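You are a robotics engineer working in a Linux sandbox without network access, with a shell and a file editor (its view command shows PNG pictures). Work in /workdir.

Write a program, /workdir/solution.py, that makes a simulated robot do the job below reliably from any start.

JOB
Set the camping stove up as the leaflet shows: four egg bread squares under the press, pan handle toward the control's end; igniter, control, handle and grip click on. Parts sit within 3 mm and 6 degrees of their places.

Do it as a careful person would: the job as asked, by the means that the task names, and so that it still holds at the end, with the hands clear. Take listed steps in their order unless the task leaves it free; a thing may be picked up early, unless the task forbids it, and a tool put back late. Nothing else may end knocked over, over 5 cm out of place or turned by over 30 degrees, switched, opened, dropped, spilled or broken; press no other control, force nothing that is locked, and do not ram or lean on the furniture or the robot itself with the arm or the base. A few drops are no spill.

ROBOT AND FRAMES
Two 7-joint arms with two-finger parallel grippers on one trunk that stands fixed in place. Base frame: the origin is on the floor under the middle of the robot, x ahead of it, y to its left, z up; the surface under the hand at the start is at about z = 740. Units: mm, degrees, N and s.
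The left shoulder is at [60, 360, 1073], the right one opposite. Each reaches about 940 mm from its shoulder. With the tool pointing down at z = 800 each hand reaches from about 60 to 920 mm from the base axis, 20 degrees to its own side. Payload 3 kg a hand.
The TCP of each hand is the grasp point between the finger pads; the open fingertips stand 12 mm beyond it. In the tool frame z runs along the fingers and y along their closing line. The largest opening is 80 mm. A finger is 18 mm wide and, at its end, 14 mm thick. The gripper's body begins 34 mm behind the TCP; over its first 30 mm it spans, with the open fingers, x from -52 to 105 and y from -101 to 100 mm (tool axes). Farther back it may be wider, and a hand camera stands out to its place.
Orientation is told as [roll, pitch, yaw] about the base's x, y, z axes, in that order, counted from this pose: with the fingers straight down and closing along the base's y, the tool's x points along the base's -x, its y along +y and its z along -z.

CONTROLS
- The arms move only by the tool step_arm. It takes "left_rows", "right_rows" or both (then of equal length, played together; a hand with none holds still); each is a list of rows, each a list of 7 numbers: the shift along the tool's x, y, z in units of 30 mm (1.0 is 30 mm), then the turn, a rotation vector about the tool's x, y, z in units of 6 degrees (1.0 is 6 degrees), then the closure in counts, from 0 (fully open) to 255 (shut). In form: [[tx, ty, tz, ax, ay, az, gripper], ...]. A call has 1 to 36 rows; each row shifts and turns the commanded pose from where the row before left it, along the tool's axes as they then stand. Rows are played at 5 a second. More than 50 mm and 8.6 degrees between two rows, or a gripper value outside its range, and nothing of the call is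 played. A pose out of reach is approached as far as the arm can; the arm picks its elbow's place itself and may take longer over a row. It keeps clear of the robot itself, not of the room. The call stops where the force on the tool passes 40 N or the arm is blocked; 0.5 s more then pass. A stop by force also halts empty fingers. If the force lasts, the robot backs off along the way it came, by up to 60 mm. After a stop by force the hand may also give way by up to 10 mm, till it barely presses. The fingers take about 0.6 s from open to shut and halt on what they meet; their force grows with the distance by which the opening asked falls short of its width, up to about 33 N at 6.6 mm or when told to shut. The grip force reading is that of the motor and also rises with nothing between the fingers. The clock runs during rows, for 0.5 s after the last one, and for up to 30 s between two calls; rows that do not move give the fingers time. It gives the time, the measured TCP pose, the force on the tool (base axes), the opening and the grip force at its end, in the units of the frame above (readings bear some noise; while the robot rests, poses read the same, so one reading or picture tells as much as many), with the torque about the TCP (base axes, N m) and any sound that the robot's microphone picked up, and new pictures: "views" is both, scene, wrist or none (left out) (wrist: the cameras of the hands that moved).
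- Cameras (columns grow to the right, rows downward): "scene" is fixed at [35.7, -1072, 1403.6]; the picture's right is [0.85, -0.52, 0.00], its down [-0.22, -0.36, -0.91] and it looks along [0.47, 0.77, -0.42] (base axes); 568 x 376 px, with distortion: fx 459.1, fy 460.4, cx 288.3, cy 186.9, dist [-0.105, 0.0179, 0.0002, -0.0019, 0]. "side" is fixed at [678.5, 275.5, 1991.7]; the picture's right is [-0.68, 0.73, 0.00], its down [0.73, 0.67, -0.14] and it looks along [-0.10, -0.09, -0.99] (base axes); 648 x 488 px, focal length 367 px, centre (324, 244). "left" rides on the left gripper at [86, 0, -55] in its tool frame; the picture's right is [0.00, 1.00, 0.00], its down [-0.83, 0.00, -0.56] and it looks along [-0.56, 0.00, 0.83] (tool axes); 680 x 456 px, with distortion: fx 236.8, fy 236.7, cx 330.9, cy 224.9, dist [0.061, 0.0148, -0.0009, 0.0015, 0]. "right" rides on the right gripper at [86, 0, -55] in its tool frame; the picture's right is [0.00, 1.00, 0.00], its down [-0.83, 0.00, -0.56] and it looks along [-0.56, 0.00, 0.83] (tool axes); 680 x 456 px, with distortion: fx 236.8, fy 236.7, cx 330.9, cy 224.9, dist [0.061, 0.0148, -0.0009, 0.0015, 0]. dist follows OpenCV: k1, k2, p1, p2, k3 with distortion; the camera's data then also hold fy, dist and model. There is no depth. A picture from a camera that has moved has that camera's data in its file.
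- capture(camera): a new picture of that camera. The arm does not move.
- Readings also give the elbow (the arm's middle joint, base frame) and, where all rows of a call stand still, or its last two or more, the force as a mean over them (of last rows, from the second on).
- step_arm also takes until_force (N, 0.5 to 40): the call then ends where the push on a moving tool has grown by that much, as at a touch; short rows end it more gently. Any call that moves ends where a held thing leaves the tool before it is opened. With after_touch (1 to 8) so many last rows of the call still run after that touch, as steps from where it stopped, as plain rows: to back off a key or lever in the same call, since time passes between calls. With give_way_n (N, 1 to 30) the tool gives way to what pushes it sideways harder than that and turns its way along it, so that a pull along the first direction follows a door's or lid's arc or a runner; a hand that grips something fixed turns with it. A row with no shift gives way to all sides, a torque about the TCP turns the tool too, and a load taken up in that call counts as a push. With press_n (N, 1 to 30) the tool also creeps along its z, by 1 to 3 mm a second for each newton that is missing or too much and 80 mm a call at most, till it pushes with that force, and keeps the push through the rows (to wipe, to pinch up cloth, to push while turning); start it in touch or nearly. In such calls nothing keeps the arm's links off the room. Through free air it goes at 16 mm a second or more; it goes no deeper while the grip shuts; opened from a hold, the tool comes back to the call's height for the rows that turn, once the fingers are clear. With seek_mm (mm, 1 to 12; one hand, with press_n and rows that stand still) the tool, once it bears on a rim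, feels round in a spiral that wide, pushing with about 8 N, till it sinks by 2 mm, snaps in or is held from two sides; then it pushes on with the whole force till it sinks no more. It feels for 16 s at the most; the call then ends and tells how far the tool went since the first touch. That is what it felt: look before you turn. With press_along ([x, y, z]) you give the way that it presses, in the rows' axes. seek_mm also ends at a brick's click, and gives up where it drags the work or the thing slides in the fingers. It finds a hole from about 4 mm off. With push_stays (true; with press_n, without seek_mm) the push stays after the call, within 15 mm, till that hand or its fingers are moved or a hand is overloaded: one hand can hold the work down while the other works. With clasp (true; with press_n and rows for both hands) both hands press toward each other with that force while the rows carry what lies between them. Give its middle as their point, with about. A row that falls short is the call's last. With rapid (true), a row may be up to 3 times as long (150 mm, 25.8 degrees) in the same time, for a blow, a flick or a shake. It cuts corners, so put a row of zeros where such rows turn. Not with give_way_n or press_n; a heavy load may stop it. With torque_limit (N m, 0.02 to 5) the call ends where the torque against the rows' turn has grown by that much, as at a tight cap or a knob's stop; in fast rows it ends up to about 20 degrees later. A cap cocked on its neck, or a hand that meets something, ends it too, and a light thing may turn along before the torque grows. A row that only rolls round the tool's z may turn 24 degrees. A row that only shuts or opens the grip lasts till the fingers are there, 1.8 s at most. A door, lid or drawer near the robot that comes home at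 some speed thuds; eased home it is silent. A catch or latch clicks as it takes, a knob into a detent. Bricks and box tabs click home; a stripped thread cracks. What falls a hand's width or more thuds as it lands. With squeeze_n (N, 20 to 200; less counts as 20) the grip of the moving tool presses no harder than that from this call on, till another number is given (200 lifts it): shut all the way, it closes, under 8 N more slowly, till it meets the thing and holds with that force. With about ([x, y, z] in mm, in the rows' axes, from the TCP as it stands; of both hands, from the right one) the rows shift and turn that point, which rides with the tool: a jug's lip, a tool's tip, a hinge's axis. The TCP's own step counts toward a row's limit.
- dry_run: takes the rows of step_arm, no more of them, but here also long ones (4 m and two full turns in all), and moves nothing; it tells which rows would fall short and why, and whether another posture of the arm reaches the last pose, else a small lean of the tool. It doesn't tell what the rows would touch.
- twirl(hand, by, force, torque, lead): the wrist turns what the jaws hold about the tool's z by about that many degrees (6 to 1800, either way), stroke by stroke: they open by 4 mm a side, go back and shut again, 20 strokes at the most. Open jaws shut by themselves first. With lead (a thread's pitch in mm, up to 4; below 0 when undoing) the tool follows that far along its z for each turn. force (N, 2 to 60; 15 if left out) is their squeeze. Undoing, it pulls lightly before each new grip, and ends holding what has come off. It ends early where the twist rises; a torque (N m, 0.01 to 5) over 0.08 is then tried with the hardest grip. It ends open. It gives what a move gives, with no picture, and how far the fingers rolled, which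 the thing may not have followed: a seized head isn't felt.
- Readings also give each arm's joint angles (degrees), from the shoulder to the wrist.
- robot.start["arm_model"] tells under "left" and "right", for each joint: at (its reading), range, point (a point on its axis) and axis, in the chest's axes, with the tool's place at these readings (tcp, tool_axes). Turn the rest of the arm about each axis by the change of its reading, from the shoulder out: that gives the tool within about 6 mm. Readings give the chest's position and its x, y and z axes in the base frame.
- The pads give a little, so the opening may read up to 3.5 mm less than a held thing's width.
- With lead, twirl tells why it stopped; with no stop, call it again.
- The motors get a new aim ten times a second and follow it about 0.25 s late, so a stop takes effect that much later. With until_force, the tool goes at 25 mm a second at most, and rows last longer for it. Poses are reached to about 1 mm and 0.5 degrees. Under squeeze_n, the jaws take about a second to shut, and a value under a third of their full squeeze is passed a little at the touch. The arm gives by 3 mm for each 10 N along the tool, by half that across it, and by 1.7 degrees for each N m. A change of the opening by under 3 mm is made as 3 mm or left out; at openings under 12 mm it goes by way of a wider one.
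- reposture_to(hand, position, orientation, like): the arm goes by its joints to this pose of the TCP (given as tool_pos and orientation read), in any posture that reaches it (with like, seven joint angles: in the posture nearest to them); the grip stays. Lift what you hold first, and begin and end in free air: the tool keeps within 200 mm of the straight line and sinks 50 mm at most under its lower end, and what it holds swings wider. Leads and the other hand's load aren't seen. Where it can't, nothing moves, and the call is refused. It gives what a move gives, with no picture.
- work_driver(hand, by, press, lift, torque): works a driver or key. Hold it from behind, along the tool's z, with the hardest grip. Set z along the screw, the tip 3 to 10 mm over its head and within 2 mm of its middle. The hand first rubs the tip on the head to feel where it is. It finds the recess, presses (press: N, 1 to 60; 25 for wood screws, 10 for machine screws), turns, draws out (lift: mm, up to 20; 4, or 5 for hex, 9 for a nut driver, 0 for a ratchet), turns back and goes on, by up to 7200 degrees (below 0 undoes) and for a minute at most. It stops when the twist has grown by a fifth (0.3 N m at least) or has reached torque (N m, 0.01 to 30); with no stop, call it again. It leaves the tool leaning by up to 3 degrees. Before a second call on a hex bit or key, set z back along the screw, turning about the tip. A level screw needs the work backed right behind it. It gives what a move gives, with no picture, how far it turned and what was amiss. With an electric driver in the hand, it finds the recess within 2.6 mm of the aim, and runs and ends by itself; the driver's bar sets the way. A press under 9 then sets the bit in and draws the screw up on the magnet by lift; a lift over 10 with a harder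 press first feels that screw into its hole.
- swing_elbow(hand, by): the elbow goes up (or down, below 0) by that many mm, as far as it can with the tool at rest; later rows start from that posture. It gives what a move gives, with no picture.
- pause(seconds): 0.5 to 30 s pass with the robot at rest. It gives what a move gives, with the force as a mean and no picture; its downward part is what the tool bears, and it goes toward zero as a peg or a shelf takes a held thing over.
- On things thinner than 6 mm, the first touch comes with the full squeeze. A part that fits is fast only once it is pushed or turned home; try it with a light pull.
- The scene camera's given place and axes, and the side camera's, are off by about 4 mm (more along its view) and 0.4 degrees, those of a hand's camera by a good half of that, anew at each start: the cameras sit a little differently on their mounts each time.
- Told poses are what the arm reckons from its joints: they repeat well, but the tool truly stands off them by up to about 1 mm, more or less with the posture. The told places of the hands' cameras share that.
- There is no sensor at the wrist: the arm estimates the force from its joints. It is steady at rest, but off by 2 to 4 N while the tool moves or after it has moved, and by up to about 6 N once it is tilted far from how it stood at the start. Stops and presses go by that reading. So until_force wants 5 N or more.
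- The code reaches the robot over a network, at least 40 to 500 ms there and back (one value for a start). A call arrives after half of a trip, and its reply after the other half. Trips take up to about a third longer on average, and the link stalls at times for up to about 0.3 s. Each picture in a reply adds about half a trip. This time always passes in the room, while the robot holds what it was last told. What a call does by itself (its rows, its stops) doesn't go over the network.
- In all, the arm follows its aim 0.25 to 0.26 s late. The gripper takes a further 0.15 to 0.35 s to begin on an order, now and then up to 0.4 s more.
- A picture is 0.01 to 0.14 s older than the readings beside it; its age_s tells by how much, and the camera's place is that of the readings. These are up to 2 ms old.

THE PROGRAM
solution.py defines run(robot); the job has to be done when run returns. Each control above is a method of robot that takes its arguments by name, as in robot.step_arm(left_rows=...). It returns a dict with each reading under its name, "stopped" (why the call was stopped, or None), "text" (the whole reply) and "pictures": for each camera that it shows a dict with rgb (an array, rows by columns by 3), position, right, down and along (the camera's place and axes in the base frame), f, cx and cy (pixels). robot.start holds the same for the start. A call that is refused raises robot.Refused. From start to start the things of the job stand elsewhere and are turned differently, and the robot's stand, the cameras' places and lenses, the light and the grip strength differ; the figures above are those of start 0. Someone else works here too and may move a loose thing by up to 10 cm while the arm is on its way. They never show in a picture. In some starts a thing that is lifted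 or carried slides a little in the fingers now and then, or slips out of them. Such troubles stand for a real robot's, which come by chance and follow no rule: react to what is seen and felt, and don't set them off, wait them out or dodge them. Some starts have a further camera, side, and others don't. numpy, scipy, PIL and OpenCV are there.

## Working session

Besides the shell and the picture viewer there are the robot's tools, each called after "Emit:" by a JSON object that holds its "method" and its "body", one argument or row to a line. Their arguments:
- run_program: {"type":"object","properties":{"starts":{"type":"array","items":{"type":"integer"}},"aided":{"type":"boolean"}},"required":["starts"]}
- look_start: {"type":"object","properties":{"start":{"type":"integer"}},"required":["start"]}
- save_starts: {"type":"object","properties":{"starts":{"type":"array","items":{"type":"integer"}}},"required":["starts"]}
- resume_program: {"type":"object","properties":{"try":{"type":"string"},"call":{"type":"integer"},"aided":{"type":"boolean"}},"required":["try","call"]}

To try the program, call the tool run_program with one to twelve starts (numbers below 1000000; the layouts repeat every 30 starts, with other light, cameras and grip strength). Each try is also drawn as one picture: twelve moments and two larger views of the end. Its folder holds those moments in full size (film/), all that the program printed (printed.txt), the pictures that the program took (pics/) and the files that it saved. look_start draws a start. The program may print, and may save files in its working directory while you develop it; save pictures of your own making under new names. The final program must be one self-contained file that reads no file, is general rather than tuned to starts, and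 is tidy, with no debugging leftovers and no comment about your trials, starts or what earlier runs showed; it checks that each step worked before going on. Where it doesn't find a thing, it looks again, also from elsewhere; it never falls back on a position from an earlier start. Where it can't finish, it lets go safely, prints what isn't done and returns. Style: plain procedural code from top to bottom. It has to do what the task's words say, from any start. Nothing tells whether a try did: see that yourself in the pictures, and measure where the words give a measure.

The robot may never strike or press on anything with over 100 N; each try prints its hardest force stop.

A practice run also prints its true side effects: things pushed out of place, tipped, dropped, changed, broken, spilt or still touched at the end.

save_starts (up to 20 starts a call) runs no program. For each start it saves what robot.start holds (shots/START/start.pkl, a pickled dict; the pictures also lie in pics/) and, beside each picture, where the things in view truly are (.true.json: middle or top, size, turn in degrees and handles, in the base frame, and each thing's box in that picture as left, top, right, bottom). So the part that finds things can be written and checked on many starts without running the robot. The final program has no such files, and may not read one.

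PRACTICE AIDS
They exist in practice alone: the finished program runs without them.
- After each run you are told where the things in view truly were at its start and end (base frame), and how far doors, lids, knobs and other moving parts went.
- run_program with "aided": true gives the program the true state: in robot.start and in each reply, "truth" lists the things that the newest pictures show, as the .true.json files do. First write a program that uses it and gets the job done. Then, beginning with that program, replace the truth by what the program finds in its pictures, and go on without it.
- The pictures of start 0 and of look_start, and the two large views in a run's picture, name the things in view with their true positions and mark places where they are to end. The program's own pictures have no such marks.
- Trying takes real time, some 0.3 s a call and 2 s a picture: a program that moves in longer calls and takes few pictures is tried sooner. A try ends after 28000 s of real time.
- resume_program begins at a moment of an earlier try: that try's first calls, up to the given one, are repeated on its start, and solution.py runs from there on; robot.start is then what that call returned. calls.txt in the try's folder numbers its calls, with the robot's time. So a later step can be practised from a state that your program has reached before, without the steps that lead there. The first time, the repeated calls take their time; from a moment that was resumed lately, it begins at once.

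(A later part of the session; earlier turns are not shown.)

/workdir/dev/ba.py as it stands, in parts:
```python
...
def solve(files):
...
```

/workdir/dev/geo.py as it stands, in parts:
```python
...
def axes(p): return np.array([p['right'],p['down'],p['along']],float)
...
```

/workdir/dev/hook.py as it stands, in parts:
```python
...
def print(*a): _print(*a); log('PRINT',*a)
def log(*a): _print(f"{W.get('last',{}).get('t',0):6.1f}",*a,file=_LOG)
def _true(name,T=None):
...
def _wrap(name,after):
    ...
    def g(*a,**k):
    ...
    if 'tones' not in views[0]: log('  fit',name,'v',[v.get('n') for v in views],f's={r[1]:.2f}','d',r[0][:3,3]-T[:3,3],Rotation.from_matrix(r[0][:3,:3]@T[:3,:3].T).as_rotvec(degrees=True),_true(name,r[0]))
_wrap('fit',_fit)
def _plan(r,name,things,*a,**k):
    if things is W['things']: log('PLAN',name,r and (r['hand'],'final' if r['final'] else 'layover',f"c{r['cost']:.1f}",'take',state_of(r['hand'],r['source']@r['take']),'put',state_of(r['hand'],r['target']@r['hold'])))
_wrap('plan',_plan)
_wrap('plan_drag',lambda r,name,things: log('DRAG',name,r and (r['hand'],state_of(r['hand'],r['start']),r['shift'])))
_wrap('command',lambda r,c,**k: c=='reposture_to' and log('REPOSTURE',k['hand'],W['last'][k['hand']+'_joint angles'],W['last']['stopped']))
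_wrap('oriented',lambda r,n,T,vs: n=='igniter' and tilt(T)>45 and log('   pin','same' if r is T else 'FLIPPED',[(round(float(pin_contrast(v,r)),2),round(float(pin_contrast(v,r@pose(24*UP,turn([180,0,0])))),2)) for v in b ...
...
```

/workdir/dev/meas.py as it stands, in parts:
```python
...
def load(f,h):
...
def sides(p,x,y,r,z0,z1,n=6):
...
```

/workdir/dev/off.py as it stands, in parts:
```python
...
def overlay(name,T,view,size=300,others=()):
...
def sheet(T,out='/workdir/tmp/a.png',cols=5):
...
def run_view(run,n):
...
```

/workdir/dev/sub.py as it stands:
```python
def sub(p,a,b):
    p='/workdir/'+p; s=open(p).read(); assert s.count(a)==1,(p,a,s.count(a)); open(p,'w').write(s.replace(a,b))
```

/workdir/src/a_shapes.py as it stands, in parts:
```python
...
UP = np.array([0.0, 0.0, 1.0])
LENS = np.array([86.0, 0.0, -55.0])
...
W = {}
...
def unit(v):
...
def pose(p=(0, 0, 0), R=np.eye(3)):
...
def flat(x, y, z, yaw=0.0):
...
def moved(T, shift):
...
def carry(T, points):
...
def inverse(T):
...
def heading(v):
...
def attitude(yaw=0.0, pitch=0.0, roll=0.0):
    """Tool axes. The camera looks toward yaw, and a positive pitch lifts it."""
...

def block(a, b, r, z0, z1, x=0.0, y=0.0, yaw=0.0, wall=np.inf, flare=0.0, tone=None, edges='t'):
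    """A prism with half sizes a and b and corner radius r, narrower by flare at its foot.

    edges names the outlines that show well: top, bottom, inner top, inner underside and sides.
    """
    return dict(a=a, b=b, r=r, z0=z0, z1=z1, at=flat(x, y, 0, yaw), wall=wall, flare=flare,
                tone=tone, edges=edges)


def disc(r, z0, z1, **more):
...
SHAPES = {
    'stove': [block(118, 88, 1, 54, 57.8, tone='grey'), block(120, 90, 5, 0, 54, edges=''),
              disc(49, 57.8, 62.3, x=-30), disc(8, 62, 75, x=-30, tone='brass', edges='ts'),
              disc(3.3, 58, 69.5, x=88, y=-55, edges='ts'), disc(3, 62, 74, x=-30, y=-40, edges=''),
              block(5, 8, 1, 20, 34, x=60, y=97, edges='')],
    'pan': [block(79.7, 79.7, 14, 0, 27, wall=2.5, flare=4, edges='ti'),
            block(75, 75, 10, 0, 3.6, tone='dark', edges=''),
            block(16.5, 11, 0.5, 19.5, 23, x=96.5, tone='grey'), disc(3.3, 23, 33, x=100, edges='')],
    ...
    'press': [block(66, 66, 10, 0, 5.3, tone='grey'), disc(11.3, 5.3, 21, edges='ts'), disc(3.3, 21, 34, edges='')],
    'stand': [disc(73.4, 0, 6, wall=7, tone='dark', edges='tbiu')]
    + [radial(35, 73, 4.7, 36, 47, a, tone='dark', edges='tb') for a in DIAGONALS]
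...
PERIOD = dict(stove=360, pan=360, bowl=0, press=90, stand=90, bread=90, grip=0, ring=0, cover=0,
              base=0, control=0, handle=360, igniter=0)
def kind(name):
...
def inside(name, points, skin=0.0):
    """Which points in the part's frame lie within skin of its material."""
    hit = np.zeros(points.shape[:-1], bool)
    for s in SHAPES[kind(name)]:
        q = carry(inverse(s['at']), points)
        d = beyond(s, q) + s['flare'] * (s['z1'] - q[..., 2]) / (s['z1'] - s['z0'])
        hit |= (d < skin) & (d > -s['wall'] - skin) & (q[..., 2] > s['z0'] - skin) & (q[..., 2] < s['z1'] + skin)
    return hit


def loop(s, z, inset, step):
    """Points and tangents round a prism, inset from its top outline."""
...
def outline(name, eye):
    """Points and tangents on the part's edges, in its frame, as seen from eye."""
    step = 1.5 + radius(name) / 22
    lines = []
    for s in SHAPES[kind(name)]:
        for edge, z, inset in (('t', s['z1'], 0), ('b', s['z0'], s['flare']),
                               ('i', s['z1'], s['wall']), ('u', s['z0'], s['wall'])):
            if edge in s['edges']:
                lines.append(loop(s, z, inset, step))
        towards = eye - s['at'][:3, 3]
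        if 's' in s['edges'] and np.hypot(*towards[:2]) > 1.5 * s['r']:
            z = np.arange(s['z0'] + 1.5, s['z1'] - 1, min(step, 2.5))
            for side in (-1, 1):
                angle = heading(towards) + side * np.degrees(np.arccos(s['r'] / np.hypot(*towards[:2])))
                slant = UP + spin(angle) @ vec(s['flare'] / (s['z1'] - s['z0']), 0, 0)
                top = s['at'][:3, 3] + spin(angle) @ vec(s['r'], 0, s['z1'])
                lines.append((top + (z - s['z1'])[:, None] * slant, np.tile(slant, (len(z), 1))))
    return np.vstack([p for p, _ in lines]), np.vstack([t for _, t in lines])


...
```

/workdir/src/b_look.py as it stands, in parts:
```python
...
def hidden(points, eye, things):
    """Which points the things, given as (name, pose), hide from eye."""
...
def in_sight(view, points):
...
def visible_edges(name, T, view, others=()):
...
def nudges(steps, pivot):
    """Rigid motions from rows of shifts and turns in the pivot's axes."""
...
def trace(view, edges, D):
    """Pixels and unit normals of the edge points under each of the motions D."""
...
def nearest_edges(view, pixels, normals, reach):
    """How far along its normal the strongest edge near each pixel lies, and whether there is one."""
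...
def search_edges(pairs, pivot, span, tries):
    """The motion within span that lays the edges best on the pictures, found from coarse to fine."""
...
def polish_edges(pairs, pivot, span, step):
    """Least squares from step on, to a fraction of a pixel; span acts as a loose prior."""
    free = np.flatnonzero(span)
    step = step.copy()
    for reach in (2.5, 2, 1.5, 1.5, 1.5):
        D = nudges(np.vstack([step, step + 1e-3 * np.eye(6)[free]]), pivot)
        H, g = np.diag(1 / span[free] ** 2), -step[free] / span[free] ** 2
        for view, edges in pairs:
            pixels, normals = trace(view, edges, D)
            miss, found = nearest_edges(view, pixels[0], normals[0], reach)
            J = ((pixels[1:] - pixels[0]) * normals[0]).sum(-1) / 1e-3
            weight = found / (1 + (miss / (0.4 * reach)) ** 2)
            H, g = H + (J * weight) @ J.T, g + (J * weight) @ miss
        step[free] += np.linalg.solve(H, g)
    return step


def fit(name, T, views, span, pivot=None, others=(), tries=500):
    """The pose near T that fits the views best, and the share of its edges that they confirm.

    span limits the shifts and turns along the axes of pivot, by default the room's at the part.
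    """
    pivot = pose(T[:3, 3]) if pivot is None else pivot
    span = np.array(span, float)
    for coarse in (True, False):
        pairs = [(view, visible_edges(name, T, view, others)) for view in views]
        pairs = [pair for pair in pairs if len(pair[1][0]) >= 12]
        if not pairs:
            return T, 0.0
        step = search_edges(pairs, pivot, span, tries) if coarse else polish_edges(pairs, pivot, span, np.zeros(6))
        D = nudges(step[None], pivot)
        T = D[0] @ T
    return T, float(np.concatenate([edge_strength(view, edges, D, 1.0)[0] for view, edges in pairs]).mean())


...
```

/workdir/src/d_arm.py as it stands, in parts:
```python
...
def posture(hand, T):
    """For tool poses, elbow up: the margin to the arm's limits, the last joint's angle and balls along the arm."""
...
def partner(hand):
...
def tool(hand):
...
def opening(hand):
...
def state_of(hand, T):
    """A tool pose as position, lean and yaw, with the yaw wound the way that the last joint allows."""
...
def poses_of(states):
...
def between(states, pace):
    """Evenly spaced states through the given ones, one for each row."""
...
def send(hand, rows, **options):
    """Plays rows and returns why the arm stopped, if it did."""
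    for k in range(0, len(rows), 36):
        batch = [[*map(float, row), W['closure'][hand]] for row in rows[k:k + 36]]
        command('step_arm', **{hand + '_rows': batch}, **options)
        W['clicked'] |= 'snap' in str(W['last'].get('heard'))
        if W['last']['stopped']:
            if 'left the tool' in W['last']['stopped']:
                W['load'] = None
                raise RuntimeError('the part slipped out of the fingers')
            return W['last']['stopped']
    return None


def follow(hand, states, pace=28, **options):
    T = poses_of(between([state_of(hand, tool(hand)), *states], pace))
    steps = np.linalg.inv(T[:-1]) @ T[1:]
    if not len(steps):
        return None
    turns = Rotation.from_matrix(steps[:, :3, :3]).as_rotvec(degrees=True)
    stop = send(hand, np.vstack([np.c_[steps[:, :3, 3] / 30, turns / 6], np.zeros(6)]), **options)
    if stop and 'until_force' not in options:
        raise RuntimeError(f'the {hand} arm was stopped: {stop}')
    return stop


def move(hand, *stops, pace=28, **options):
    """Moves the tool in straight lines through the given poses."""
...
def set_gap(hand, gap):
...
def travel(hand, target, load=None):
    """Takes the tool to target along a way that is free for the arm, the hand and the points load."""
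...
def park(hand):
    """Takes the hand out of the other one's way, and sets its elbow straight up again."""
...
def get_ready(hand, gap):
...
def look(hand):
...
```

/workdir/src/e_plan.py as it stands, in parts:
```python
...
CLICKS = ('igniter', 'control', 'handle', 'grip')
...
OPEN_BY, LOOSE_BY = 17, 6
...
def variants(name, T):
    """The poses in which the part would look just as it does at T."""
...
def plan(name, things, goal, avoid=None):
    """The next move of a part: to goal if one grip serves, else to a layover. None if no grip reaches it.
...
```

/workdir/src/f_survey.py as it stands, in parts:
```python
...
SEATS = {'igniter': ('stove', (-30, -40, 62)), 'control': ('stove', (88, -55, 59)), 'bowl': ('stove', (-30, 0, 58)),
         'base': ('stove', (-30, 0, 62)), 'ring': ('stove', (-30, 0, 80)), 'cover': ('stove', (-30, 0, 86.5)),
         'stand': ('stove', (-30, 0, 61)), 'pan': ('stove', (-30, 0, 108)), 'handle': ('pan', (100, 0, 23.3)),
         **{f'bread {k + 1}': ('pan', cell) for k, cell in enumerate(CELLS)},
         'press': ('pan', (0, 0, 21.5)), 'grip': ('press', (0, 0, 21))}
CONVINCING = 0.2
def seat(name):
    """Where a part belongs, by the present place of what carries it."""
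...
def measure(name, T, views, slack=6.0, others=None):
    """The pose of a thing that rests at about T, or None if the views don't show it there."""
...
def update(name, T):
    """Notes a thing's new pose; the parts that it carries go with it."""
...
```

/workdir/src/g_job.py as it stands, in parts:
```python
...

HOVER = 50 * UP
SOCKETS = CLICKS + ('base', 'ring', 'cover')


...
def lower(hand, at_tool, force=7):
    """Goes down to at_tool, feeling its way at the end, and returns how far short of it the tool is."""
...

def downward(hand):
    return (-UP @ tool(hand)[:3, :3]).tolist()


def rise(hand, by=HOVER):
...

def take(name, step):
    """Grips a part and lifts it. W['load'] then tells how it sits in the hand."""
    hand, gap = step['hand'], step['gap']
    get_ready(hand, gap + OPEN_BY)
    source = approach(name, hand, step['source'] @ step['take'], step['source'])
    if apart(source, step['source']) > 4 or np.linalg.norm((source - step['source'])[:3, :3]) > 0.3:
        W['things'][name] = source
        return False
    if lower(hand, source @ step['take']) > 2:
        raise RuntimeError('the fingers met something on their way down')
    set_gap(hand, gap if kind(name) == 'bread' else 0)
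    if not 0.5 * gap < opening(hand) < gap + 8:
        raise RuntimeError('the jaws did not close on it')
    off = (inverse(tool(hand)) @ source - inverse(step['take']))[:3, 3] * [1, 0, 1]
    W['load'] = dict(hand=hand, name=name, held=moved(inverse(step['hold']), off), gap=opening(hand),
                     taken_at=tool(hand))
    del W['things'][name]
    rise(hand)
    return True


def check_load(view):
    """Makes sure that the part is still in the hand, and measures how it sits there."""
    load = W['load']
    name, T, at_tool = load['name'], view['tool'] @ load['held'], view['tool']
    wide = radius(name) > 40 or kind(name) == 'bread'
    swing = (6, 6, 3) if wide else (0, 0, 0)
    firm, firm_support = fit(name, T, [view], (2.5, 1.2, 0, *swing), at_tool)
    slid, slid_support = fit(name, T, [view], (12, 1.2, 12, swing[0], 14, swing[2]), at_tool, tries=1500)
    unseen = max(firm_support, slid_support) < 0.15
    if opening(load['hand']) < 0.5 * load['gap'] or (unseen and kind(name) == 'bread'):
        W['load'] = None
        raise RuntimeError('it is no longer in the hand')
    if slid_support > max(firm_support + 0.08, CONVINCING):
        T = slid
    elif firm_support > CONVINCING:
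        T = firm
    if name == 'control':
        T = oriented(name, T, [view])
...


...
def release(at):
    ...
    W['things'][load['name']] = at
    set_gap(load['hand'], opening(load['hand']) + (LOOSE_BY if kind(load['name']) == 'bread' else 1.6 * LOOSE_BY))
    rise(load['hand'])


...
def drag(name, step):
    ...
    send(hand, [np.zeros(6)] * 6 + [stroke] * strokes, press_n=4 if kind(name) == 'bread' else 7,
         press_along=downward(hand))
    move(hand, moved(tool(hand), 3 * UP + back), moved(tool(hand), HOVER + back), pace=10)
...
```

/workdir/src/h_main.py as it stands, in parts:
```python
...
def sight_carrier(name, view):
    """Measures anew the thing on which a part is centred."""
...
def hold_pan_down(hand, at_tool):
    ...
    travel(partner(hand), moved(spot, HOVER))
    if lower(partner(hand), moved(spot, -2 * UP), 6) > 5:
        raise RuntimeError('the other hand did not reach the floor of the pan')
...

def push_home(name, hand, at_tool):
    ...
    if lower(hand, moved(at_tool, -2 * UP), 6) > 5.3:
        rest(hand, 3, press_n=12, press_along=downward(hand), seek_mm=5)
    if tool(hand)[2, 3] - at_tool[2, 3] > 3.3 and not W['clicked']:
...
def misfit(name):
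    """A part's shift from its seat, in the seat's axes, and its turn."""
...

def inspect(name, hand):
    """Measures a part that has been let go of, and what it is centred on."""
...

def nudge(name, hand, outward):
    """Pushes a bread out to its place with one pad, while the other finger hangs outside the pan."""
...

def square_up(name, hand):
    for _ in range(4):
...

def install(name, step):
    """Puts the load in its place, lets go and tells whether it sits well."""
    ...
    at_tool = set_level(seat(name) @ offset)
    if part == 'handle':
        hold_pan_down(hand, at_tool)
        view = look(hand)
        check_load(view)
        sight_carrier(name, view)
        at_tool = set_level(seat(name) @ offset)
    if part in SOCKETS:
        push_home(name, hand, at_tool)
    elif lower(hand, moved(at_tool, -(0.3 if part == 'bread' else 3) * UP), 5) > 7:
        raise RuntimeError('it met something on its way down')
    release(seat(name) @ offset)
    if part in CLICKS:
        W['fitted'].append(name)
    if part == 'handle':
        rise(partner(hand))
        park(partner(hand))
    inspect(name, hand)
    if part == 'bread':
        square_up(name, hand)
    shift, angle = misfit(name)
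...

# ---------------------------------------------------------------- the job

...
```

View /workdir/tmp/a.png

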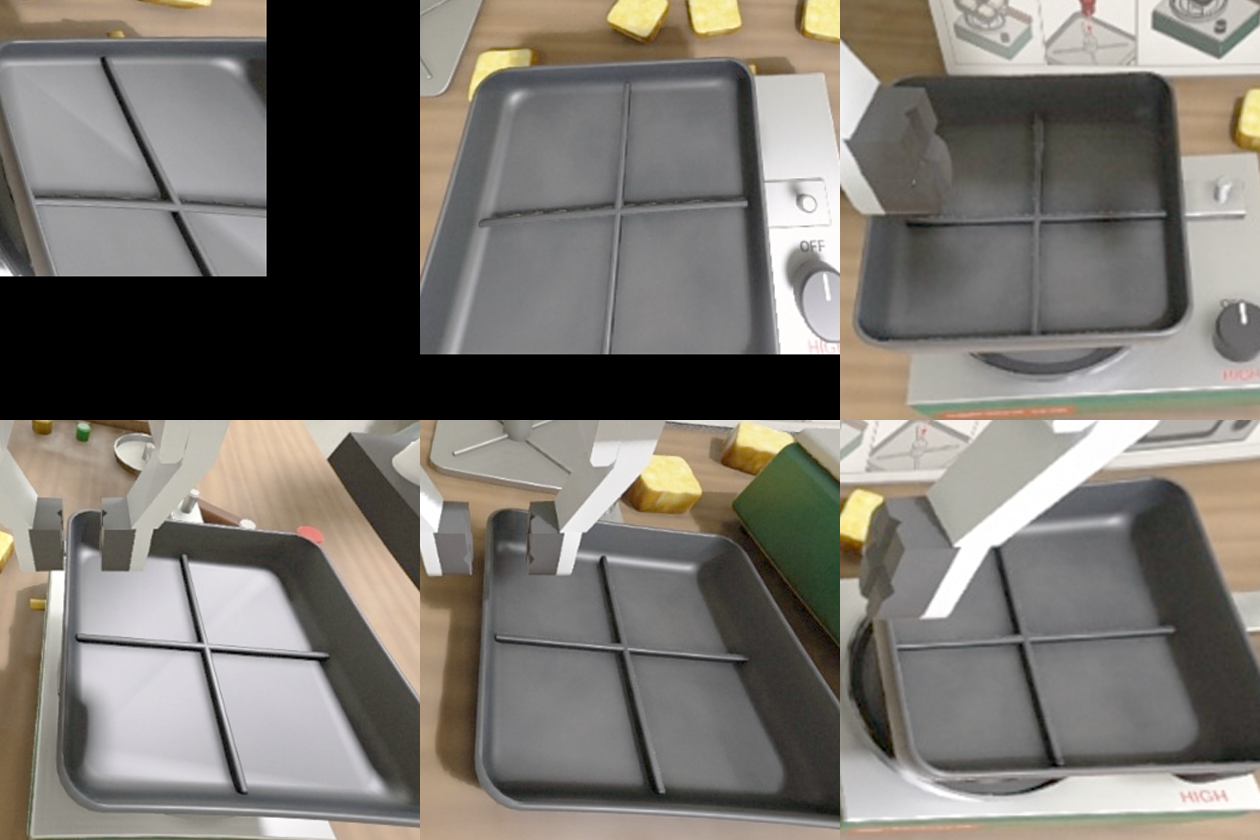

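```bash
cd /workdir && python3 - <<'E'
exec(open('dev/sub.py').read())
sub('src/a_shapes.py','''wall=np.inf, flare=0.0, tone=None, edges='t'):''','''wall=np.inf, flare=0.0, bead=0.0, tone=None, edges='t'):''')
sub('src/a_shapes.py','''    edges names the outlines that show well: top, bottom, inner top, inner underside and sides.
''','''    edges names the outlines that show well: top, bottom, inner top, inner underside and sides.
    bead is the radius to which the top edges are rounded.
''')
sub('src/a_shapes.py','''wall=wall, flare=flare,
''','''wall=wall, flare=flare, bead=bead,
''')
sub('src/a_shapes.py','''        for edge, z, inset in (('t', s['z1'], 0), ('b', s['z0'], s['flare']),
                               ('i', s['z1'], s['wall']), ('u', s['z0'], s['wall'])):
            if edge in s['edges']:
                lines.append(loop(s, z, inset, step))
''','''        for edge, z, inset, bead in (('t', s['z1'], 0, s['bead']), ('b', s['z0'], s['flare'], 0),
                                     ('i', s['z1'], s['wall'], -s['bead']), ('u', s['z0'], s['wall'], 0)):
            if edge in s['edges']:
                points, tangents = loop(s, z - abs(bead), inset + bead, step)
                lines.append((points + bead * unit(np.cross(tangents, eye - points)), tangents))
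''')
sub('src/a_shapes.py','''        hit |= (d < skin) & (d > -s['wall'] - skin) & (q[..., 2] > s['z0'] - skin) & (q[..., 2] < s['z1'] + skin)
''','''        top = s['z1'] - s['bead'] + skin
        hit |= (d < skin) & (d > -s['wall'] - skin) & (q[..., 2] > s['z0'] - skin) & (q[..., 2] < top)
''')
sub('src/a_shapes.py','''block(79.7, 79.7, 14, 0, 27, wall=2.5, flare=4, edges='ti'),
''','''block(79.7, 79.7, 14, 0, 27, wall=3, flare=4, bead=1.5, edges='ti'),
            block(66, 1.5, 1.5, 3.6, 6, bead=1.5), block(1.5, 66, 1.5, 3.6, 6, bead=1.5),
''')
E
cat >> dev/off.py <<'E'
def shapefit(name,make,x0,groups,prior=1.5):
    """groups: [(T,views,span,others)]; make(x)->shape list"""
    nk=len(x0); x=np.r_[x0,np.zeros(6*len(groups))].astype(float); xin=x.copy()
    for reach in (3,2,1.5,1.5,1.5,1.5):
        pri=np.r_[np.full(nk,1/prior**2),np.concatenate([1/np.maximum(np.array(g[2],float),1e-3)**2 for g in groups])]; H=np.diag(pri); b=-pri*(x-xin); res=[]
        for gi,(T,views,span,others) in enumerate(groups):
            o=nk+6*gi
            for v in views:
                eye=v['at'][:3,3]
                def f(x,ok=None):
                    SHAPES[name]=make(x[:nk]); P,Tn=outline(name,carry(inverse(T),eye)); P=carry(T,P); Tn=Tn@T[:3,:3].T
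                    if ok is None: return in_sight(v,P)&~hidden(P,eye,[(name,T),*others])
                    u,nn=trace(v,(P[ok],Tn[ok]),nudges(x[None,o:o+6],pose(T[:3,3]))); return u[0],nn[0]
                ok=f(x)
                if ok.sum()<5: continue
                u,nn=f(x,ok); m,fo=nearest_edges(v,u,nn,reach); J=np.zeros((len(x),len(u)))
                for j in [*range(nk),*range(o,o+6)]: J[j]=((f(x+1e-5*np.eye(len(x))[j],ok)[0]-u)*nn).sum(1)/1e-5
                w=fo/(1+(m/(.4*reach))**2); H+=(J*w)@J.T; b+=(J*w)@m; res.append(np.mean(w))
        x+=np.linalg.solve(H,b)
    SHAPES[name]=make(x[:nk]); print(name,x[:nk],'+-',np.sqrt(np.diag(np.linalg.inv(H)))[:nk],'inl',round(np.mean(res),2)); return x[:nk],x[nk:].reshape(-1,6)
E
cat > tmp/m1.py <<'E'
exec(open('/workdir/dev/off.py').read())
def rel(views,th):
    o=lambda n:[(k,T) for k,T in th.items() if k!=n]
    S,s1=fit('stove',th['stove'],views,(3,3,0,0,0,1.5),others=o('stove')); P,s2=fit('pan',th['pan'],views,(3,3,0,0,0,2),others=o('pan'))
    M=inverse(S@flat(-30,0,108))@P
    return f"rel {M[:2,3]} {heading(M[:3,0]):.2f} | stove {S[:2,3]} {heading(S[:3,0]):.2f} s{s1:.2f} pan {P[:2,3]} {heading(P[:3,0]):.2f} s{s2:.2f}"
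V={n:run_view(21,n) for n in (46,48,50,51,52,53,54,60,61,63,64,65,66,21,22,24)}
old=SHAPES['pan']
def make(x): return [block(x[0],x[0],x[6],0,x[1],wall=2*x[2],flare=4,bead=x[2],edges='ti'),block(x[5],x[3],x[3],3.6,x[4],bead=x[3]),block(x[3],x[5],x[3],3.6,x[4],bead=x[3]),*old[3:]]
P0=flat(628.8,146.2,848,-87.6); T0=V[46]['things']['pan']
x,d=shapefit('pan',make,[79.7,27,1.5,1.5,6,66,14],[(P0,[V[n] for n in (48,51,52,53,54)],(2,2,.01,0,0,1),[]),(T0,[V[n] for n in (46,21,22,24)],(2,2,.01,0,0,1),[])])
x,d=shapefit('pan',make,x,[(P0,[V[n]],(2,2,.01,0,0,1),[]) for n in (48,51,52,53,54)]+[(T0,[V[n]],(2,2,.01,0,0,1),[]) for n in (46,21,22,24)]); print(d[:,[0,1,5]])
for grp in ([48,51,52,53,54],[61,63,64,65,66]):
    th=V[grp[2]]['things']
    for n in grp: print(n,rel([V[n]],th))
sheet([overlay('pan',fit('pan',V[n]['things']['pan'],[V[n]],(3,3,0,0,0,2))[0],V[n],420) for n in (52,53,54,48,46,61)],cols=3)
E
python3 tmp/m1.py
```

```text
pan [79.86 26.97  1.04  0.8   5.68 66.96 16.24] +- [0.05 0.08 0.03 0.05 0.12 0.46 0.33] inl 0.43
pan [78.74 28.    0.53 -0.07  6.78 67.61 16.74] +- [0.1  0.16 0.03 0.04 0.21 0.37 0.36] inl 0.52
[[ 1.73  0.9   0.35]
 [-0.83 -0.21 -0.25]
 [-0.07  1.67  0.23]
 [ 0.44 -1.27 -0.35]
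 [ 0.05 -1.2  -0.77]
 [-0.18  0.63 -0.11]
 [ 0.05  1.29 -0.4 ]
 [ 0.61  1.23 -0.28]
 [-0.38 -0.18  0.  ]]
48 rel [0.05 1.75] -1.72 | stove [629.94 116.98] -87.42 s0.68 pan [630.33 146.98] -89.14 s0.73
51 rel [ 1.94 -0.45] -0.67 | stove [629.87 117.66] -87.26 s0.63 pan [628.08 145.66] -87.93 s0.68
52 rel [-0.42 -1.96] -0.32 | stove [632.25 117.18] -87.07 s0.73 pan [628.75 147.46] -87.39 s0.70
53 rel [2.73 1.05] -0.21 | stove [629.31 117.5 ] -87.74 s0.74 pan [629.28 144.79] -87.95 s0.68
54 rel [0.96 0.68] -1.29 | stove [629.66 116.99] -87.39 s0.72 pan [629.02 146.04] -88.68 s0.65
61 rel [3.77 0.87] -1.08 | stove [629.87 116.74] -87.62 s0.74 pan [629.64 142.98] -88.71 s0.49
63 rel [2.18 0.33] -1.33 | stove [629.41 117.49] -87.42 s0.63 pan [628.49 145.29] -88.75 s0.68
64 rel [ 2.27 -2.06] -0.72 | stove [633.09 117.83] -87.55 s0.64 pan [629.85 145.45] -88.27 s0.70
65 rel [3.   1.35] -0.73 | stove [629.56 117.14] -87.85 s0.64 pan [629.89 144.18] -88.58 s0.70
66 rel [2.71 0.96] -1.25 | stove [629.44 117.26] -87.43 s0.70 pan [629.18 144.57] -88.67 s0.64
```

View /workdir/tmp/a.png

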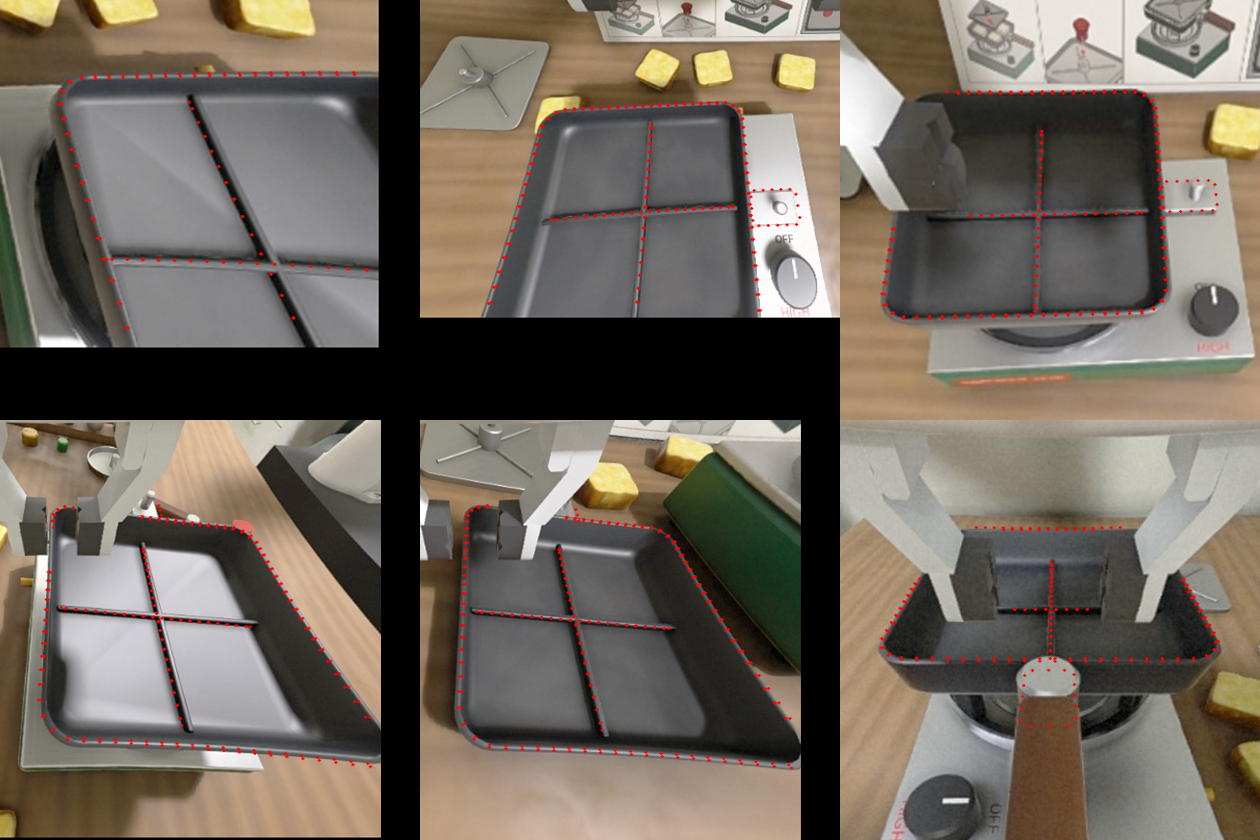

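```bash
cd /workdir && python3 - <<'E'
exec(open('dev/sub.py').read())
sub('src/a_shapes.py','''                lines.append((points + bead * unit(np.cross(tangents, eye - points)), tangents))
''','''                across = unit(np.cross(tangents, eye - points))
                sharp = np.sign(bead) * across[:, 2] > -0.2
                lines.append(((points + bead * across)[sharp], tangents[sharp]))
''')
sub('src/a_shapes.py','''    bead is the radius to which the top edges are rounded.''','''    bead is the radius to which the top edges are rounded; they then show only against what lies behind.''')
s=open('tmp/m1.py').read()
s=s.replace("x,d=shapefit('pan',make,x,[(P0,[V[n]]","#x,d=shapefit('pan',make,x,[(P0,[V[n]]")
open('tmp/m1.py','w').write(s)
E
python3 tmp/m1.py
```

```text
pan [80.02 26.52  1.15 -0.02  6.96 66.37 17.1 ] +- [0.06 0.09 0.04 0.08 0.15 0.52 0.44] inl 0.5
48 rel [0.86 0.16] -0.27 | stove [629.94 116.97] -87.41 s0.78 pan [628.78 146.09] -87.68 s0.75
51 rel [ 1.77 -0.24] -0.92 | stove [629.87 117.65] -87.26 s0.64 pan [628.29 145.84] -88.18 s0.70
52 rel [ 2.49 -0.71] -0.76 | stove [631.01 117.15] -86.79 s0.74 pan [628.76 144.58] -87.56 s0.73
53 rel [2.11 0.95] -0.17 | stove [629.39 117.52] -87.75 s0.76 pan [629.24 145.42] -87.91 s0.68
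54 rel [1.03 0.88] -1.12 | stove [629.66 116.99] -87.39 s0.72 pan [629.21 145.98] -88.51 s0.66
61 rel [0.74 0.79] -0.78 | stove [629.87 116.74] -87.62 s0.74 pan [629.45 146.01] -88.41 s0.45
63 rel [2.29 0.52] -1.62 | stove [629.41 117.49] -87.42 s0.63 pan [628.68 145.19] -89.04 s0.68
64 rel [1.93 1.02] -1.08 | stove [630.02 117.66] -87.34 s0.70 pan [629.74 145.75] -88.42 s0.75
65 rel [2.23 1.35] -0.64 | stove [629.58 117.14] -87.86 s0.70 pan [629.89 144.94] -88.50 s0.69
66 rel [1.65 1.53] -1.24 | stove [629.44 117.26] -87.43 s0.70 pan [629.7  145.65] -88.67 s0.65
```

View /workdir/tmp/a.png

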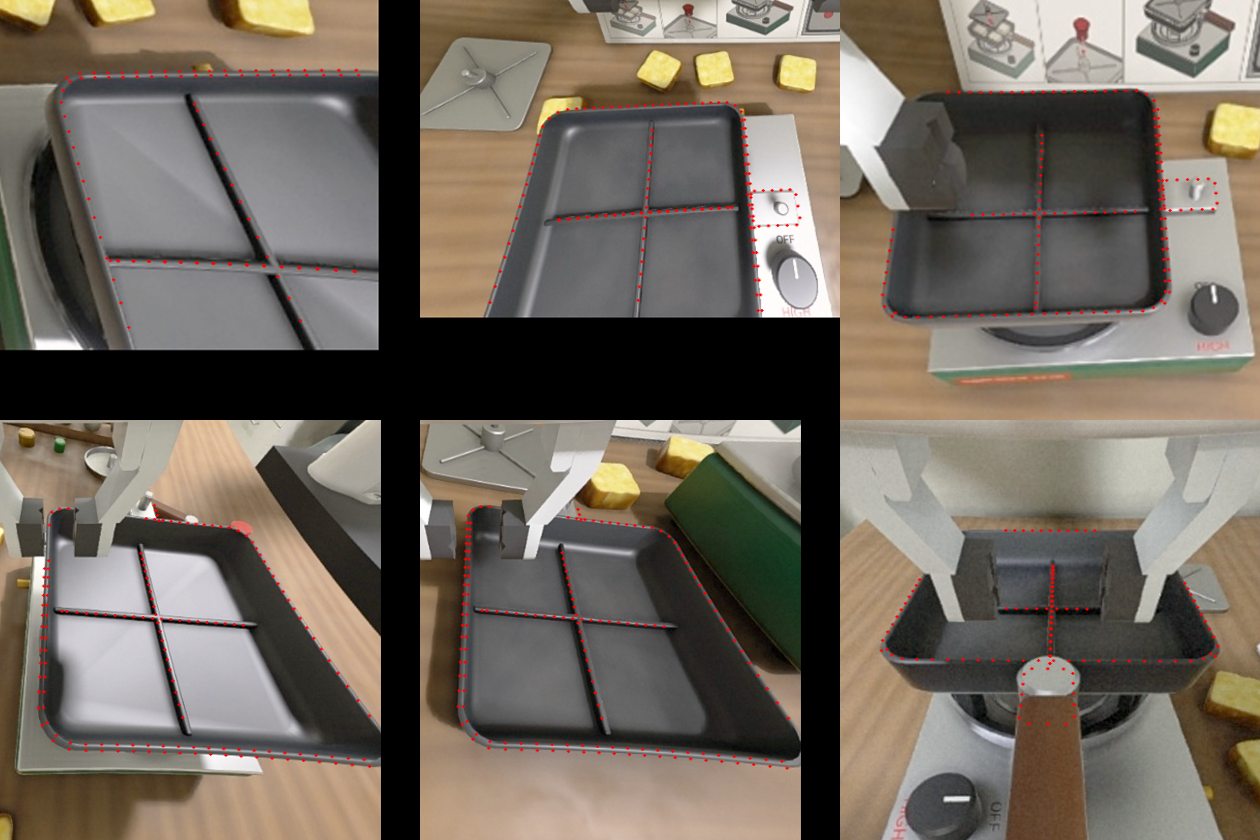

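```bash
cd /workdir && cat > tmp/m3.py <<'E'
exec(open('/workdir/dev/off.py').read())
V={n:run_view(21,n) for n in (46,48,51,52,53,54,61,63,64,65,66,21,22,24)}
old=SHAPES['pan']
for tag,rim,ribs,tab in (('rim+rib','ti',1,'t'),('rim','ti',0,'t'),('rim notab','ti',0,''),('t','t',0,'t')):
    SHAPES['pan']=[block(80,80,17,0,26.6,wall=2.4,flare=4,bead=1.2,edges=rim)]+([block(66,.1,.1,3.6,7,bead=.1),block(.1,66,.1,3.6,7,bead=.1)] if ribs else [])+[old[3],dict(old[4],edges=tab),old[5]]
    out=[]
    for grp,T in (([48,51,52,53,54],flat(628.9,145.8,848,-87.8)),([61,63,64,65,66],flat(629.4,145.5,848,-88.5)),([46,21,22,24],V[46]['things']['pan'])):
        R=np.array([[*P[:2,3],heading(P[:3,0])] for n in grp for P in [fit('pan',T,[V[n]],(3,3,0,0,0,2),others=[('handle',T@flat(100,0,23.3))] if n>60 else [])[0]]])
        out.append((R-R.mean(0))); 
        if tag=='rim': print(R)
    print(tag,np.vstack(out).std(0))
E
python3 tmp/m3.py
```

```text
rim+rib [0.63 0.6  0.28]
[[628.94 146.19 -87.66]
 [628.6  146.21 -88.27]
 [628.45 146.13 -87.41]
 [628.49 145.66 -87.6 ]
 [629.32 145.89 -88.28]]
[[629.16 145.92 -88.1 ]
 [629.1  145.5  -89.06]
 [629.33 146.39 -88.23]
 [629.12 145.02 -88.3 ]
 [629.75 145.76 -88.54]]
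[[576.2  362.76  -4.3 ]
 [575.6  363.05  -3.82]
 [575.11 362.85  -3.77]
 [575.04 363.42  -4.2 ]]
rim [0.35 0.33 0.32]
rim notab [0.35 0.38 0.28]
t [1.31 0.99 0.32]
```

```bash
cd /workdir && python3 - <<'E'
exec(open('dev/sub.py').read())
sub('src/a_shapes.py','''block(79.7, 79.7, 14, 0, 27, wall=3, flare=4, bead=1.5, edges='ti'),
            block(66, 1.5, 1.5, 3.6, 6, bead=1.5), block(1.5, 66, 1.5, 3.6, 6, bead=1.5),
''','''block(80, 80, 17, 0, 26.6, wall=2.4, flare=4, bead=1.2, edges='ti'),
''')
sub('src/a_shapes.py','''disc(73.4, 0, 6, wall=7, tone='dark', edges='tbiu')''','''disc(73.6, 0, 5.4, wall=6.8, tone='dark', edges='tbiu')''')
# prior stays centred on the first guess
sub('src/b_look.py','''    for coarse in (True, False):
        pairs = [(view, visible_edges(name, T, view, others)) for view in views]
        pairs = [pair for pair in pairs if len(pair[1][0]) >= 12]
        if not pairs:
            return T, 0.0
        step = search_edges(pairs, pivot, span, tries) if coarse else polish_edges(pairs, pivot, span, np.zeros(6))
        D = nudges(step[None], pivot)
        T = D[0] @ T
    return T, float(''','''    D = np.eye(4)[None]
    for coarse in (True, False):
        edges = [visible_edges(name, D[0] @ T, view, others) for view in views]
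        pairs = [(view, (carry(inverse(D[0]), points), tangents @ D[0, :3, :3]))
                 for view, (points, tangents) in zip(views, edges) if len(points) >= 12]
        if not pairs:
            return T, 0.0
        step = search_edges(pairs, pivot, span, tries) if coarse else polish_edges(pairs, pivot, span / 4, step)
        D = nudges(step[None], pivot)
    return D[0] @ T, float(''')
sub('src/b_look.py','''"""Least squares from step on, to a fraction of a pixel; span acts as a loose prior."""''','''"""Least squares from step on, to a fraction of a pixel. A step of span weighs as much as one pixel's miss."""''')
sub('src/d_arm.py','''            if 'left the tool' in W['last']['stopped']:
                W['load'] = None
                raise RuntimeError('the part slipped out of the fingers')
''','')
sub('src/d_arm.py','''    T = poses_of(between([state_of(hand, tool(hand)), *states], pace))
''','''    states = between([state_of(hand, tool(hand)), *states], pace)
    T = poses_of(states)
''')
sub('src/d_arm.py','''    if stop and 'until_force' not in options:
''','''    if stop and 'left the tool' in stop:
        # A soft or sliding part sets this stop off too, so the camera has the last word.
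        if W['load']:
            check_load(look(hand))
        reached = np.argmin(np.linalg.norm(states - state_of(hand, tool(hand)), axis=1))
        return follow(hand, states[min(reached + 1, len(states) - 1):], 1.1 * pace, **options)
    if stop and 'until_force' not in options:
''')
sub('src/g_job.py','''    return (-UP @ tool(hand)[:3, :3]).tolist()
''','''    """The way to press, in the tool's axes. The arm yields outward under load; inward makes up for that."""
    radial = unit((tool(hand)[:3, 3] - W['shoulder'][hand]) * [1, 1, 0])
    return (unit(-UP - inward * radial) @ tool(hand)[:3, :3]).tolist()
''')
sub('src/g_job.py','''def downward(hand):''','''def downward(hand, inward=0.19):''')
sub('src/h_main.py','''press_along=downward(hand), seek_mm=5)''','''press_along=downward(hand, 0), seek_mm=5)''')
sub('src/g_job.py','''         press_along=downward(hand))''','''         press_along=downward(hand, 0))''')
sub('src/h_main.py','''moved(spot, -2 * UP), 6) > 5:''','''moved(spot, -2 * UP), 6) > 8:''')
sub('src/g_job.py','''    if lower(hand, source @ step['take']) > 2:
        raise RuntimeError('the fingers met something on their way down')
    set_gap(hand, gap if kind(name) == 'bread' else 0)
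    if not 0.5 * gap < opening(hand) < gap + 8:
        raise RuntimeError('the jaws did not close on it')
''','''    close_on(name, hand, source @ step['take'], gap)
''')
sub('src/g_job.py','''def take(name''','''def close_on(name, hand, at_tool, gap):
    if lower(hand, at_tool) > 2.5:
        raise RuntimeError('the fingers met something on their way down')
    set_gap(hand, gap - BREAD_SQUEEZE if kind(name) == 'bread' else 0)
    if not 0.5 * gap < opening(hand) < gap + 8:
        raise RuntimeError('the jaws did not close on it')


def take(name''')
sub('src/g_job.py','''HOVER = 50 * UP
''','''HOVER = 50 * UP
BREAD_SQUEEZE = 3.0
''')
sub('src/g_job.py','''    swing = (6, 6, 3) if wide else (0, 0, 0)
    firm, firm_support = fit(name, T, [view], (2.5, 1.2, 0, *swing), at_tool)
''','''    swing = (6, 6, 3) if wide else (0, 0, 0)
    firm, firm_support = fit(name, T, [view], (2.5, 1.2, 1.0, *swing), at_tool)
''')
sub('src/g_job.py','''    if slid_support > max(firm_support + 0.08, CONVINCING):
        T = slid
    elif firm_support > CONVINCING:
        T = firm
''','''    if slid_support > firm_support + 0.15:
        T = slid
    elif firm_support > CONVINCING and wide and name != 'handle':
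        T = firm
''')
sub('src/g_job.py','''    set_gap(load['hand'], opening(load['hand']) + (LOOSE_BY if kind(load['name']) == 'bread' else 1.6 * LOOSE_BY))
''','''    set_gap(load['hand'], load['gap'] + (LOOSE_BY + BREAD_SQUEEZE if kind(load['name']) == 'bread' else 1.6 * LOOSE_BY))
''')
s=open('src/h_main.py').read()
a=s.index('def inspect('); b=s.index('def nudge(')
s=s[:a]+'''def rise_over(T, hand):
    """Takes the camera straight above T, from where the errors of a part's edges cancel."""
    leans = [T[:3, :3] @ attitude(yaw, 20) for yaw in (-90, 90)]
    poses = np.array([pose(T[:3, 3] + 230 * UP - R @ LENS, R) for R in leans])
    cost = np.linalg.norm(poses - tool(hand), axis=(1, 2)) + 1000 * (posture(hand, poses)[0] < 5)
    travel(hand, poses[np.argmin(cost)])


def inspect(name, hand):
    """Measures a part that has been let go of, and what it is centred on."""
    if name in ('pan', 'press'):
        rise_over(W['things'][name], hand)
    view = look(hand)
    sight_carrier(name, view)
    seen = measure(name, W['things'][name], [view])
    if seen is None:
        raise RuntimeError('it is not where it was put')
    update(name, seen)


def reseat(name, aim):
    """Lifts a part by a hair, sets it down at aim and returns the hand that did it."""
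    step = plan(name, W['things'], aim)
    if step is None or not step['final']:
        raise RuntimeError('no hand can get at it')
    hand, start = step['hand'], step['source'] @ step['take']
    if not PERIOD[name]:
        aim = pose(aim[:3, 3], W['things'][name][:3, :3])
    turned = variants(name, aim)
    aim = turned[np.argmin(np.linalg.norm(turned - step['source'], axis=(1, 2)))]
    get_ready(hand, step['gap'] + OPEN_BY)
    travel(hand, moved(start, HOVER))
    close_on(name, hand, start, step['gap'])
    move(hand, moved(start, 6 * UP), moved(aim @ step['take'], 6 * UP), pace=2)
    move(hand, moved(aim @ step['take'], -1.5 * UP), pace=2, until_force=6)
    set_gap(hand, opening(hand) + 1.6 * LOOSE_BY)
    update(name, aim @ inverse(step['source']) @ W['things'][name])
    rise(hand)
    return hand


'''+s[b:]
a=s.index('def square_up('); b=s.index('def install(')
s=s[:a]+'''def square_bread(name, hand):
    for _ in range(4):
        shift, angle = misfit(name)
        outward = np.sign(SEATS[name][1][:2])
        axis = np.argmin(shift * outward)
        if (shift * outward)[axis] > -1.3 and abs(angle) < 3:
            return
        nudge(name, hand, np.eye(3)[axis] * outward[axis])


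def sits_within(name, slack, twist):
    shift, angle = misfit(name)
    return np.linalg.norm(shift) < slack and abs(angle) < twist


def square_up(name, slack, twist):
    """Sets a part down anew while it sits off its place, each time allowing for the last miss."""
    allowance = np.zeros(3)
    for attempt in range(3):
        if sits_within(name, slack + 0.2 * attempt, twist * (1 + 0.2 * attempt)):
            return
        inspect(name, reseat(name, seat(name) @ flat(*allowance[:2], 0, allowance[2])))
        allowance -= 0.7 * np.hstack(misfit(name))


'''+s[b:]
a=s.index("    if part == 'handle':\n        rise(partner"); b=s.index('# ---------------------------------------------------------------- the job')
s=s[:a]+'''    if part == 'handle':
        rise(partner(hand))
        park(partner(hand))
    if part in ('handle', 'grip'):
        # The push may have shifted what it went onto; the long handle also needs the pan well in line.
        inspect(SEATS[name][0], hand)
        square_up(SEATS[name][0], *dict(handle=(1.2, 0.6), grip=(1.8, 3))[name])
    if part in CLICKS:
        return
    inspect(name, hand)
    if part == 'bread':
        square_bread(name, hand)
    elif sits_within(name, 6, 10):
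        square_up(name, *dict(press=(1.4, 2), pan=(2, 2)).get(name, (1.9, 3.5)))
    if sits_within(name, 2.6, 5):
        W['fitted'].append(name)


'''+s[b:]
open('src/h_main.py','w').write(s)
sub('dev/hook.py','''_wrap('fit',_fit)
''','''_wrap('fit',_fit)
_wrap('inspect',lambda r,name,hand: log('MISFIT',name,*np.round(np.hstack(misfit(name)),1)))
_cl=check_load
def check_load(view):
    ld=W['load']; before=ld['held'].copy(); log('  load',ld['name'],'prior',_true(ld['name'],view['tool']@before),'gap',opening(ld['hand'])); return _cl(view)
''')
E
python3 dev/build.py dev/hook.py
```

```text
1732 lines
```

Emit:
{"method": "run_program", "body": {
  "starts": [6,9],
  "aided": true
}}

```text
start 6: the program ran to its end; ended at 874 s after 419 calls; force stops 0; side effects: camp bread0 broken; picture: runs/023_start6/film.png
truly, at the start (base frame, mm): camping stove middle [637.0, 117.0, 778.0], turned -88.0 degrees; drip bowl middle [590.0, 592.0, 747.0], turned 42.0 degrees; burner base middle [461.0, 94.0, 751.0], turned 50.0 degrees; flame ring middle [611.0, -63.0, 745.0], turned 151.0 degrees; flame cover middle [729.0, -209.0, 747.0], turned 178.0 degrees; pot stand middle [809.0, 572.0, 763.0], turned 5.0 degrees; griddle pan middle [592.0, 362.0, 756.0], turned -4.0 degrees; egg bread square middle [735.0, 292.0, 749.0], turned -87.0 degrees; egg bread square middle [802.0, 173.0, 749.0], turned 153.0 degrees; egg bread square middle [803.0, 95.0, 749.0], turned -79.0 degrees; egg bread square middle [795.0, -23.0, 749.0], turned -102.0 degrees; bread press middle [789.0, 406.0, 757.0], turned -94.0 degrees; igniter middle [817.0, -220.0, 747.0], turned 65.0 degrees; gas control middle [544.0, -141.0, 750.0], turned -59.0 degrees;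 griddle handle middle [754.0, -96.0, 748.0], turned -6.0 degrees; press grip middle [392.0, -113.0, 753.0], turned 59.0 degrees
truly, at the end (base frame, mm): camping stove middle [637.0, 117.0, 778.0], turned -88.0 degrees; drip bowl middle [629.0, 147.0, 805.0], turned 13.0 degrees; burner base middle [629.0, 147.0, 813.0], turned 21.0 degrees; flame ring middle [629.0, 146.0, 825.0], turned -131.0 degrees; flame cover middle [628.0, 147.0, 833.0], turned -76.0 degrees; pot stand middle [629.0, 148.0, 824.0], turned 93.0 degrees; griddle pan middle [641.0, -149.0, 756.0], turned -131.0 degrees; egg bread square middle [720.0, 286.0, 749.0], turned -62.0 degrees; egg bread square middle [648.0, -89.0, 753.0], turned 154.0 degrees; egg bread square middle [652.0, 203.0, 833.0], turned 67.0 degrees; egg bread square middle [795.0, -23.0, 749.0], turned -102.0 degrees; bread press middle [789.0, 406.0, 757.0], turned -94.0 degrees; igniter middle [589.0, 145.0, 814.0], turned 126.0 degrees; gas control middle [579.0, 27.0, 809.0], turned -84.0 degrees; griddle handle middle [552.0, -250.0, 770.0], turned -131.0 degrees; press grip middle [392.0, -113.0, 753.0], turned 59.0 degrees
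igniter: it is no longer where it was
bread 2: it did not follow the fingers
bread 2: the pan is no longer where it was
bread 2: it is not where it was put
gave up (dev limit)

start 9: the program ran to its end; ended at 465 s after 214 calls; force stops 0; side effects: none; picture: runs/023_start9/film.png
truly, at the start (base frame, mm): camping stove middle [644.0, 17.0, 778.0], turned -90.0 degrees; drip bowl middle [481.0, 470.0, 747.0], turned 80.0 degrees; burner base middle [386.0, -199.0, 751.0], turned 102.0 degrees; flame ring middle [661.0, -253.0, 745.0], turned -94.0 degrees; flame cover middle [789.0, -262.0, 747.0], turned -125.0 degrees; pot stand middle [780.0, 460.0, 763.0], turned -20.0 degrees; griddle pan middle [581.0, 261.0, 756.0], turned 92.0 degrees; egg bread square middle [780.0, 213.0, 749.0], turned -36.0 degrees; egg bread square middle [441.0, -43.0, 749.0], turned -1.0 degrees; egg bread square middle [788.0, -116.0, 749.0], turned 84.0 degrees; egg bread square middle [798.0, 96.0, 749.0], turned -14.0 degrees; bread press middle [917.0, 258.0, 757.0], turned -103.0 degrees; igniter middle [515.0, 68.0, 747.0], turned -128.0 degrees; gas control middle [401.0, -108.0, 750.0], turned 0.0 degrees; griddle handle middle [536.0, -253.0, 748.0], turned -125.0 degrees; press grip middle [650.0, -169.0, 753.0], turned -47.0 degrees
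truly, at the end (base frame, mm): camping stove middle [644.0, 17.0, 778.0], turned -90.0 degrees; drip bowl middle [637.0, 47.0, 805.0], turned 8.0 degrees; burner base middle [638.0, 47.0, 813.0], turned 104.0 degrees; flame ring middle [638.0, 48.0, 825.0], turned -109.0 degrees; flame cover middle [638.0, 48.0, 833.0], turned -170.0 degrees; pot stand middle [780.0, 460.0, 763.0], turned -20.0 degrees; griddle pan middle [581.0, 261.0, 756.0], turned 92.0 degrees; egg bread square middle [780.0, 213.0, 749.0], turned -36.0 degrees; egg bread square middle [441.0, -43.0, 749.0], turned -1.0 degrees; egg bread square middle [788.0, -116.0, 749.0], turned 84.0 degrees; egg bread square middle [798.0, 96.0, 749.0], turned -14.0 degrees; bread press middle [917.0, 258.0, 757.0], turned -103.0 degrees; igniter middle [597.0, 47.0, 814.0], turned -71.0 degrees; gas control middle [582.0, -71.0, 809.0], turned -83.0 degrees; griddle handle middle [536.0, -253.0, 748.0], turned -125.0 degrees; press grip middle [404.0, 104.0, 753.0], turned 103.0 degrees
solution.py:1156: RuntimeWarning: divide by zero encountered in log
  profile = (np.log(sample(view['soft'], project(view, strip))) * shown[:, None, None]).mean(0)
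solution.py:1156: RuntimeWarning: invalid value encountered in multiply
  profile = (np.log(sample(view['soft'], project(view, strip))) * shown[:, None, None]).mean(0)
cover: no hand can get at it
cover: no hand can get at it
cover: no hand can get at it
cover: no hand can get at it
gave up (dev limit)
```

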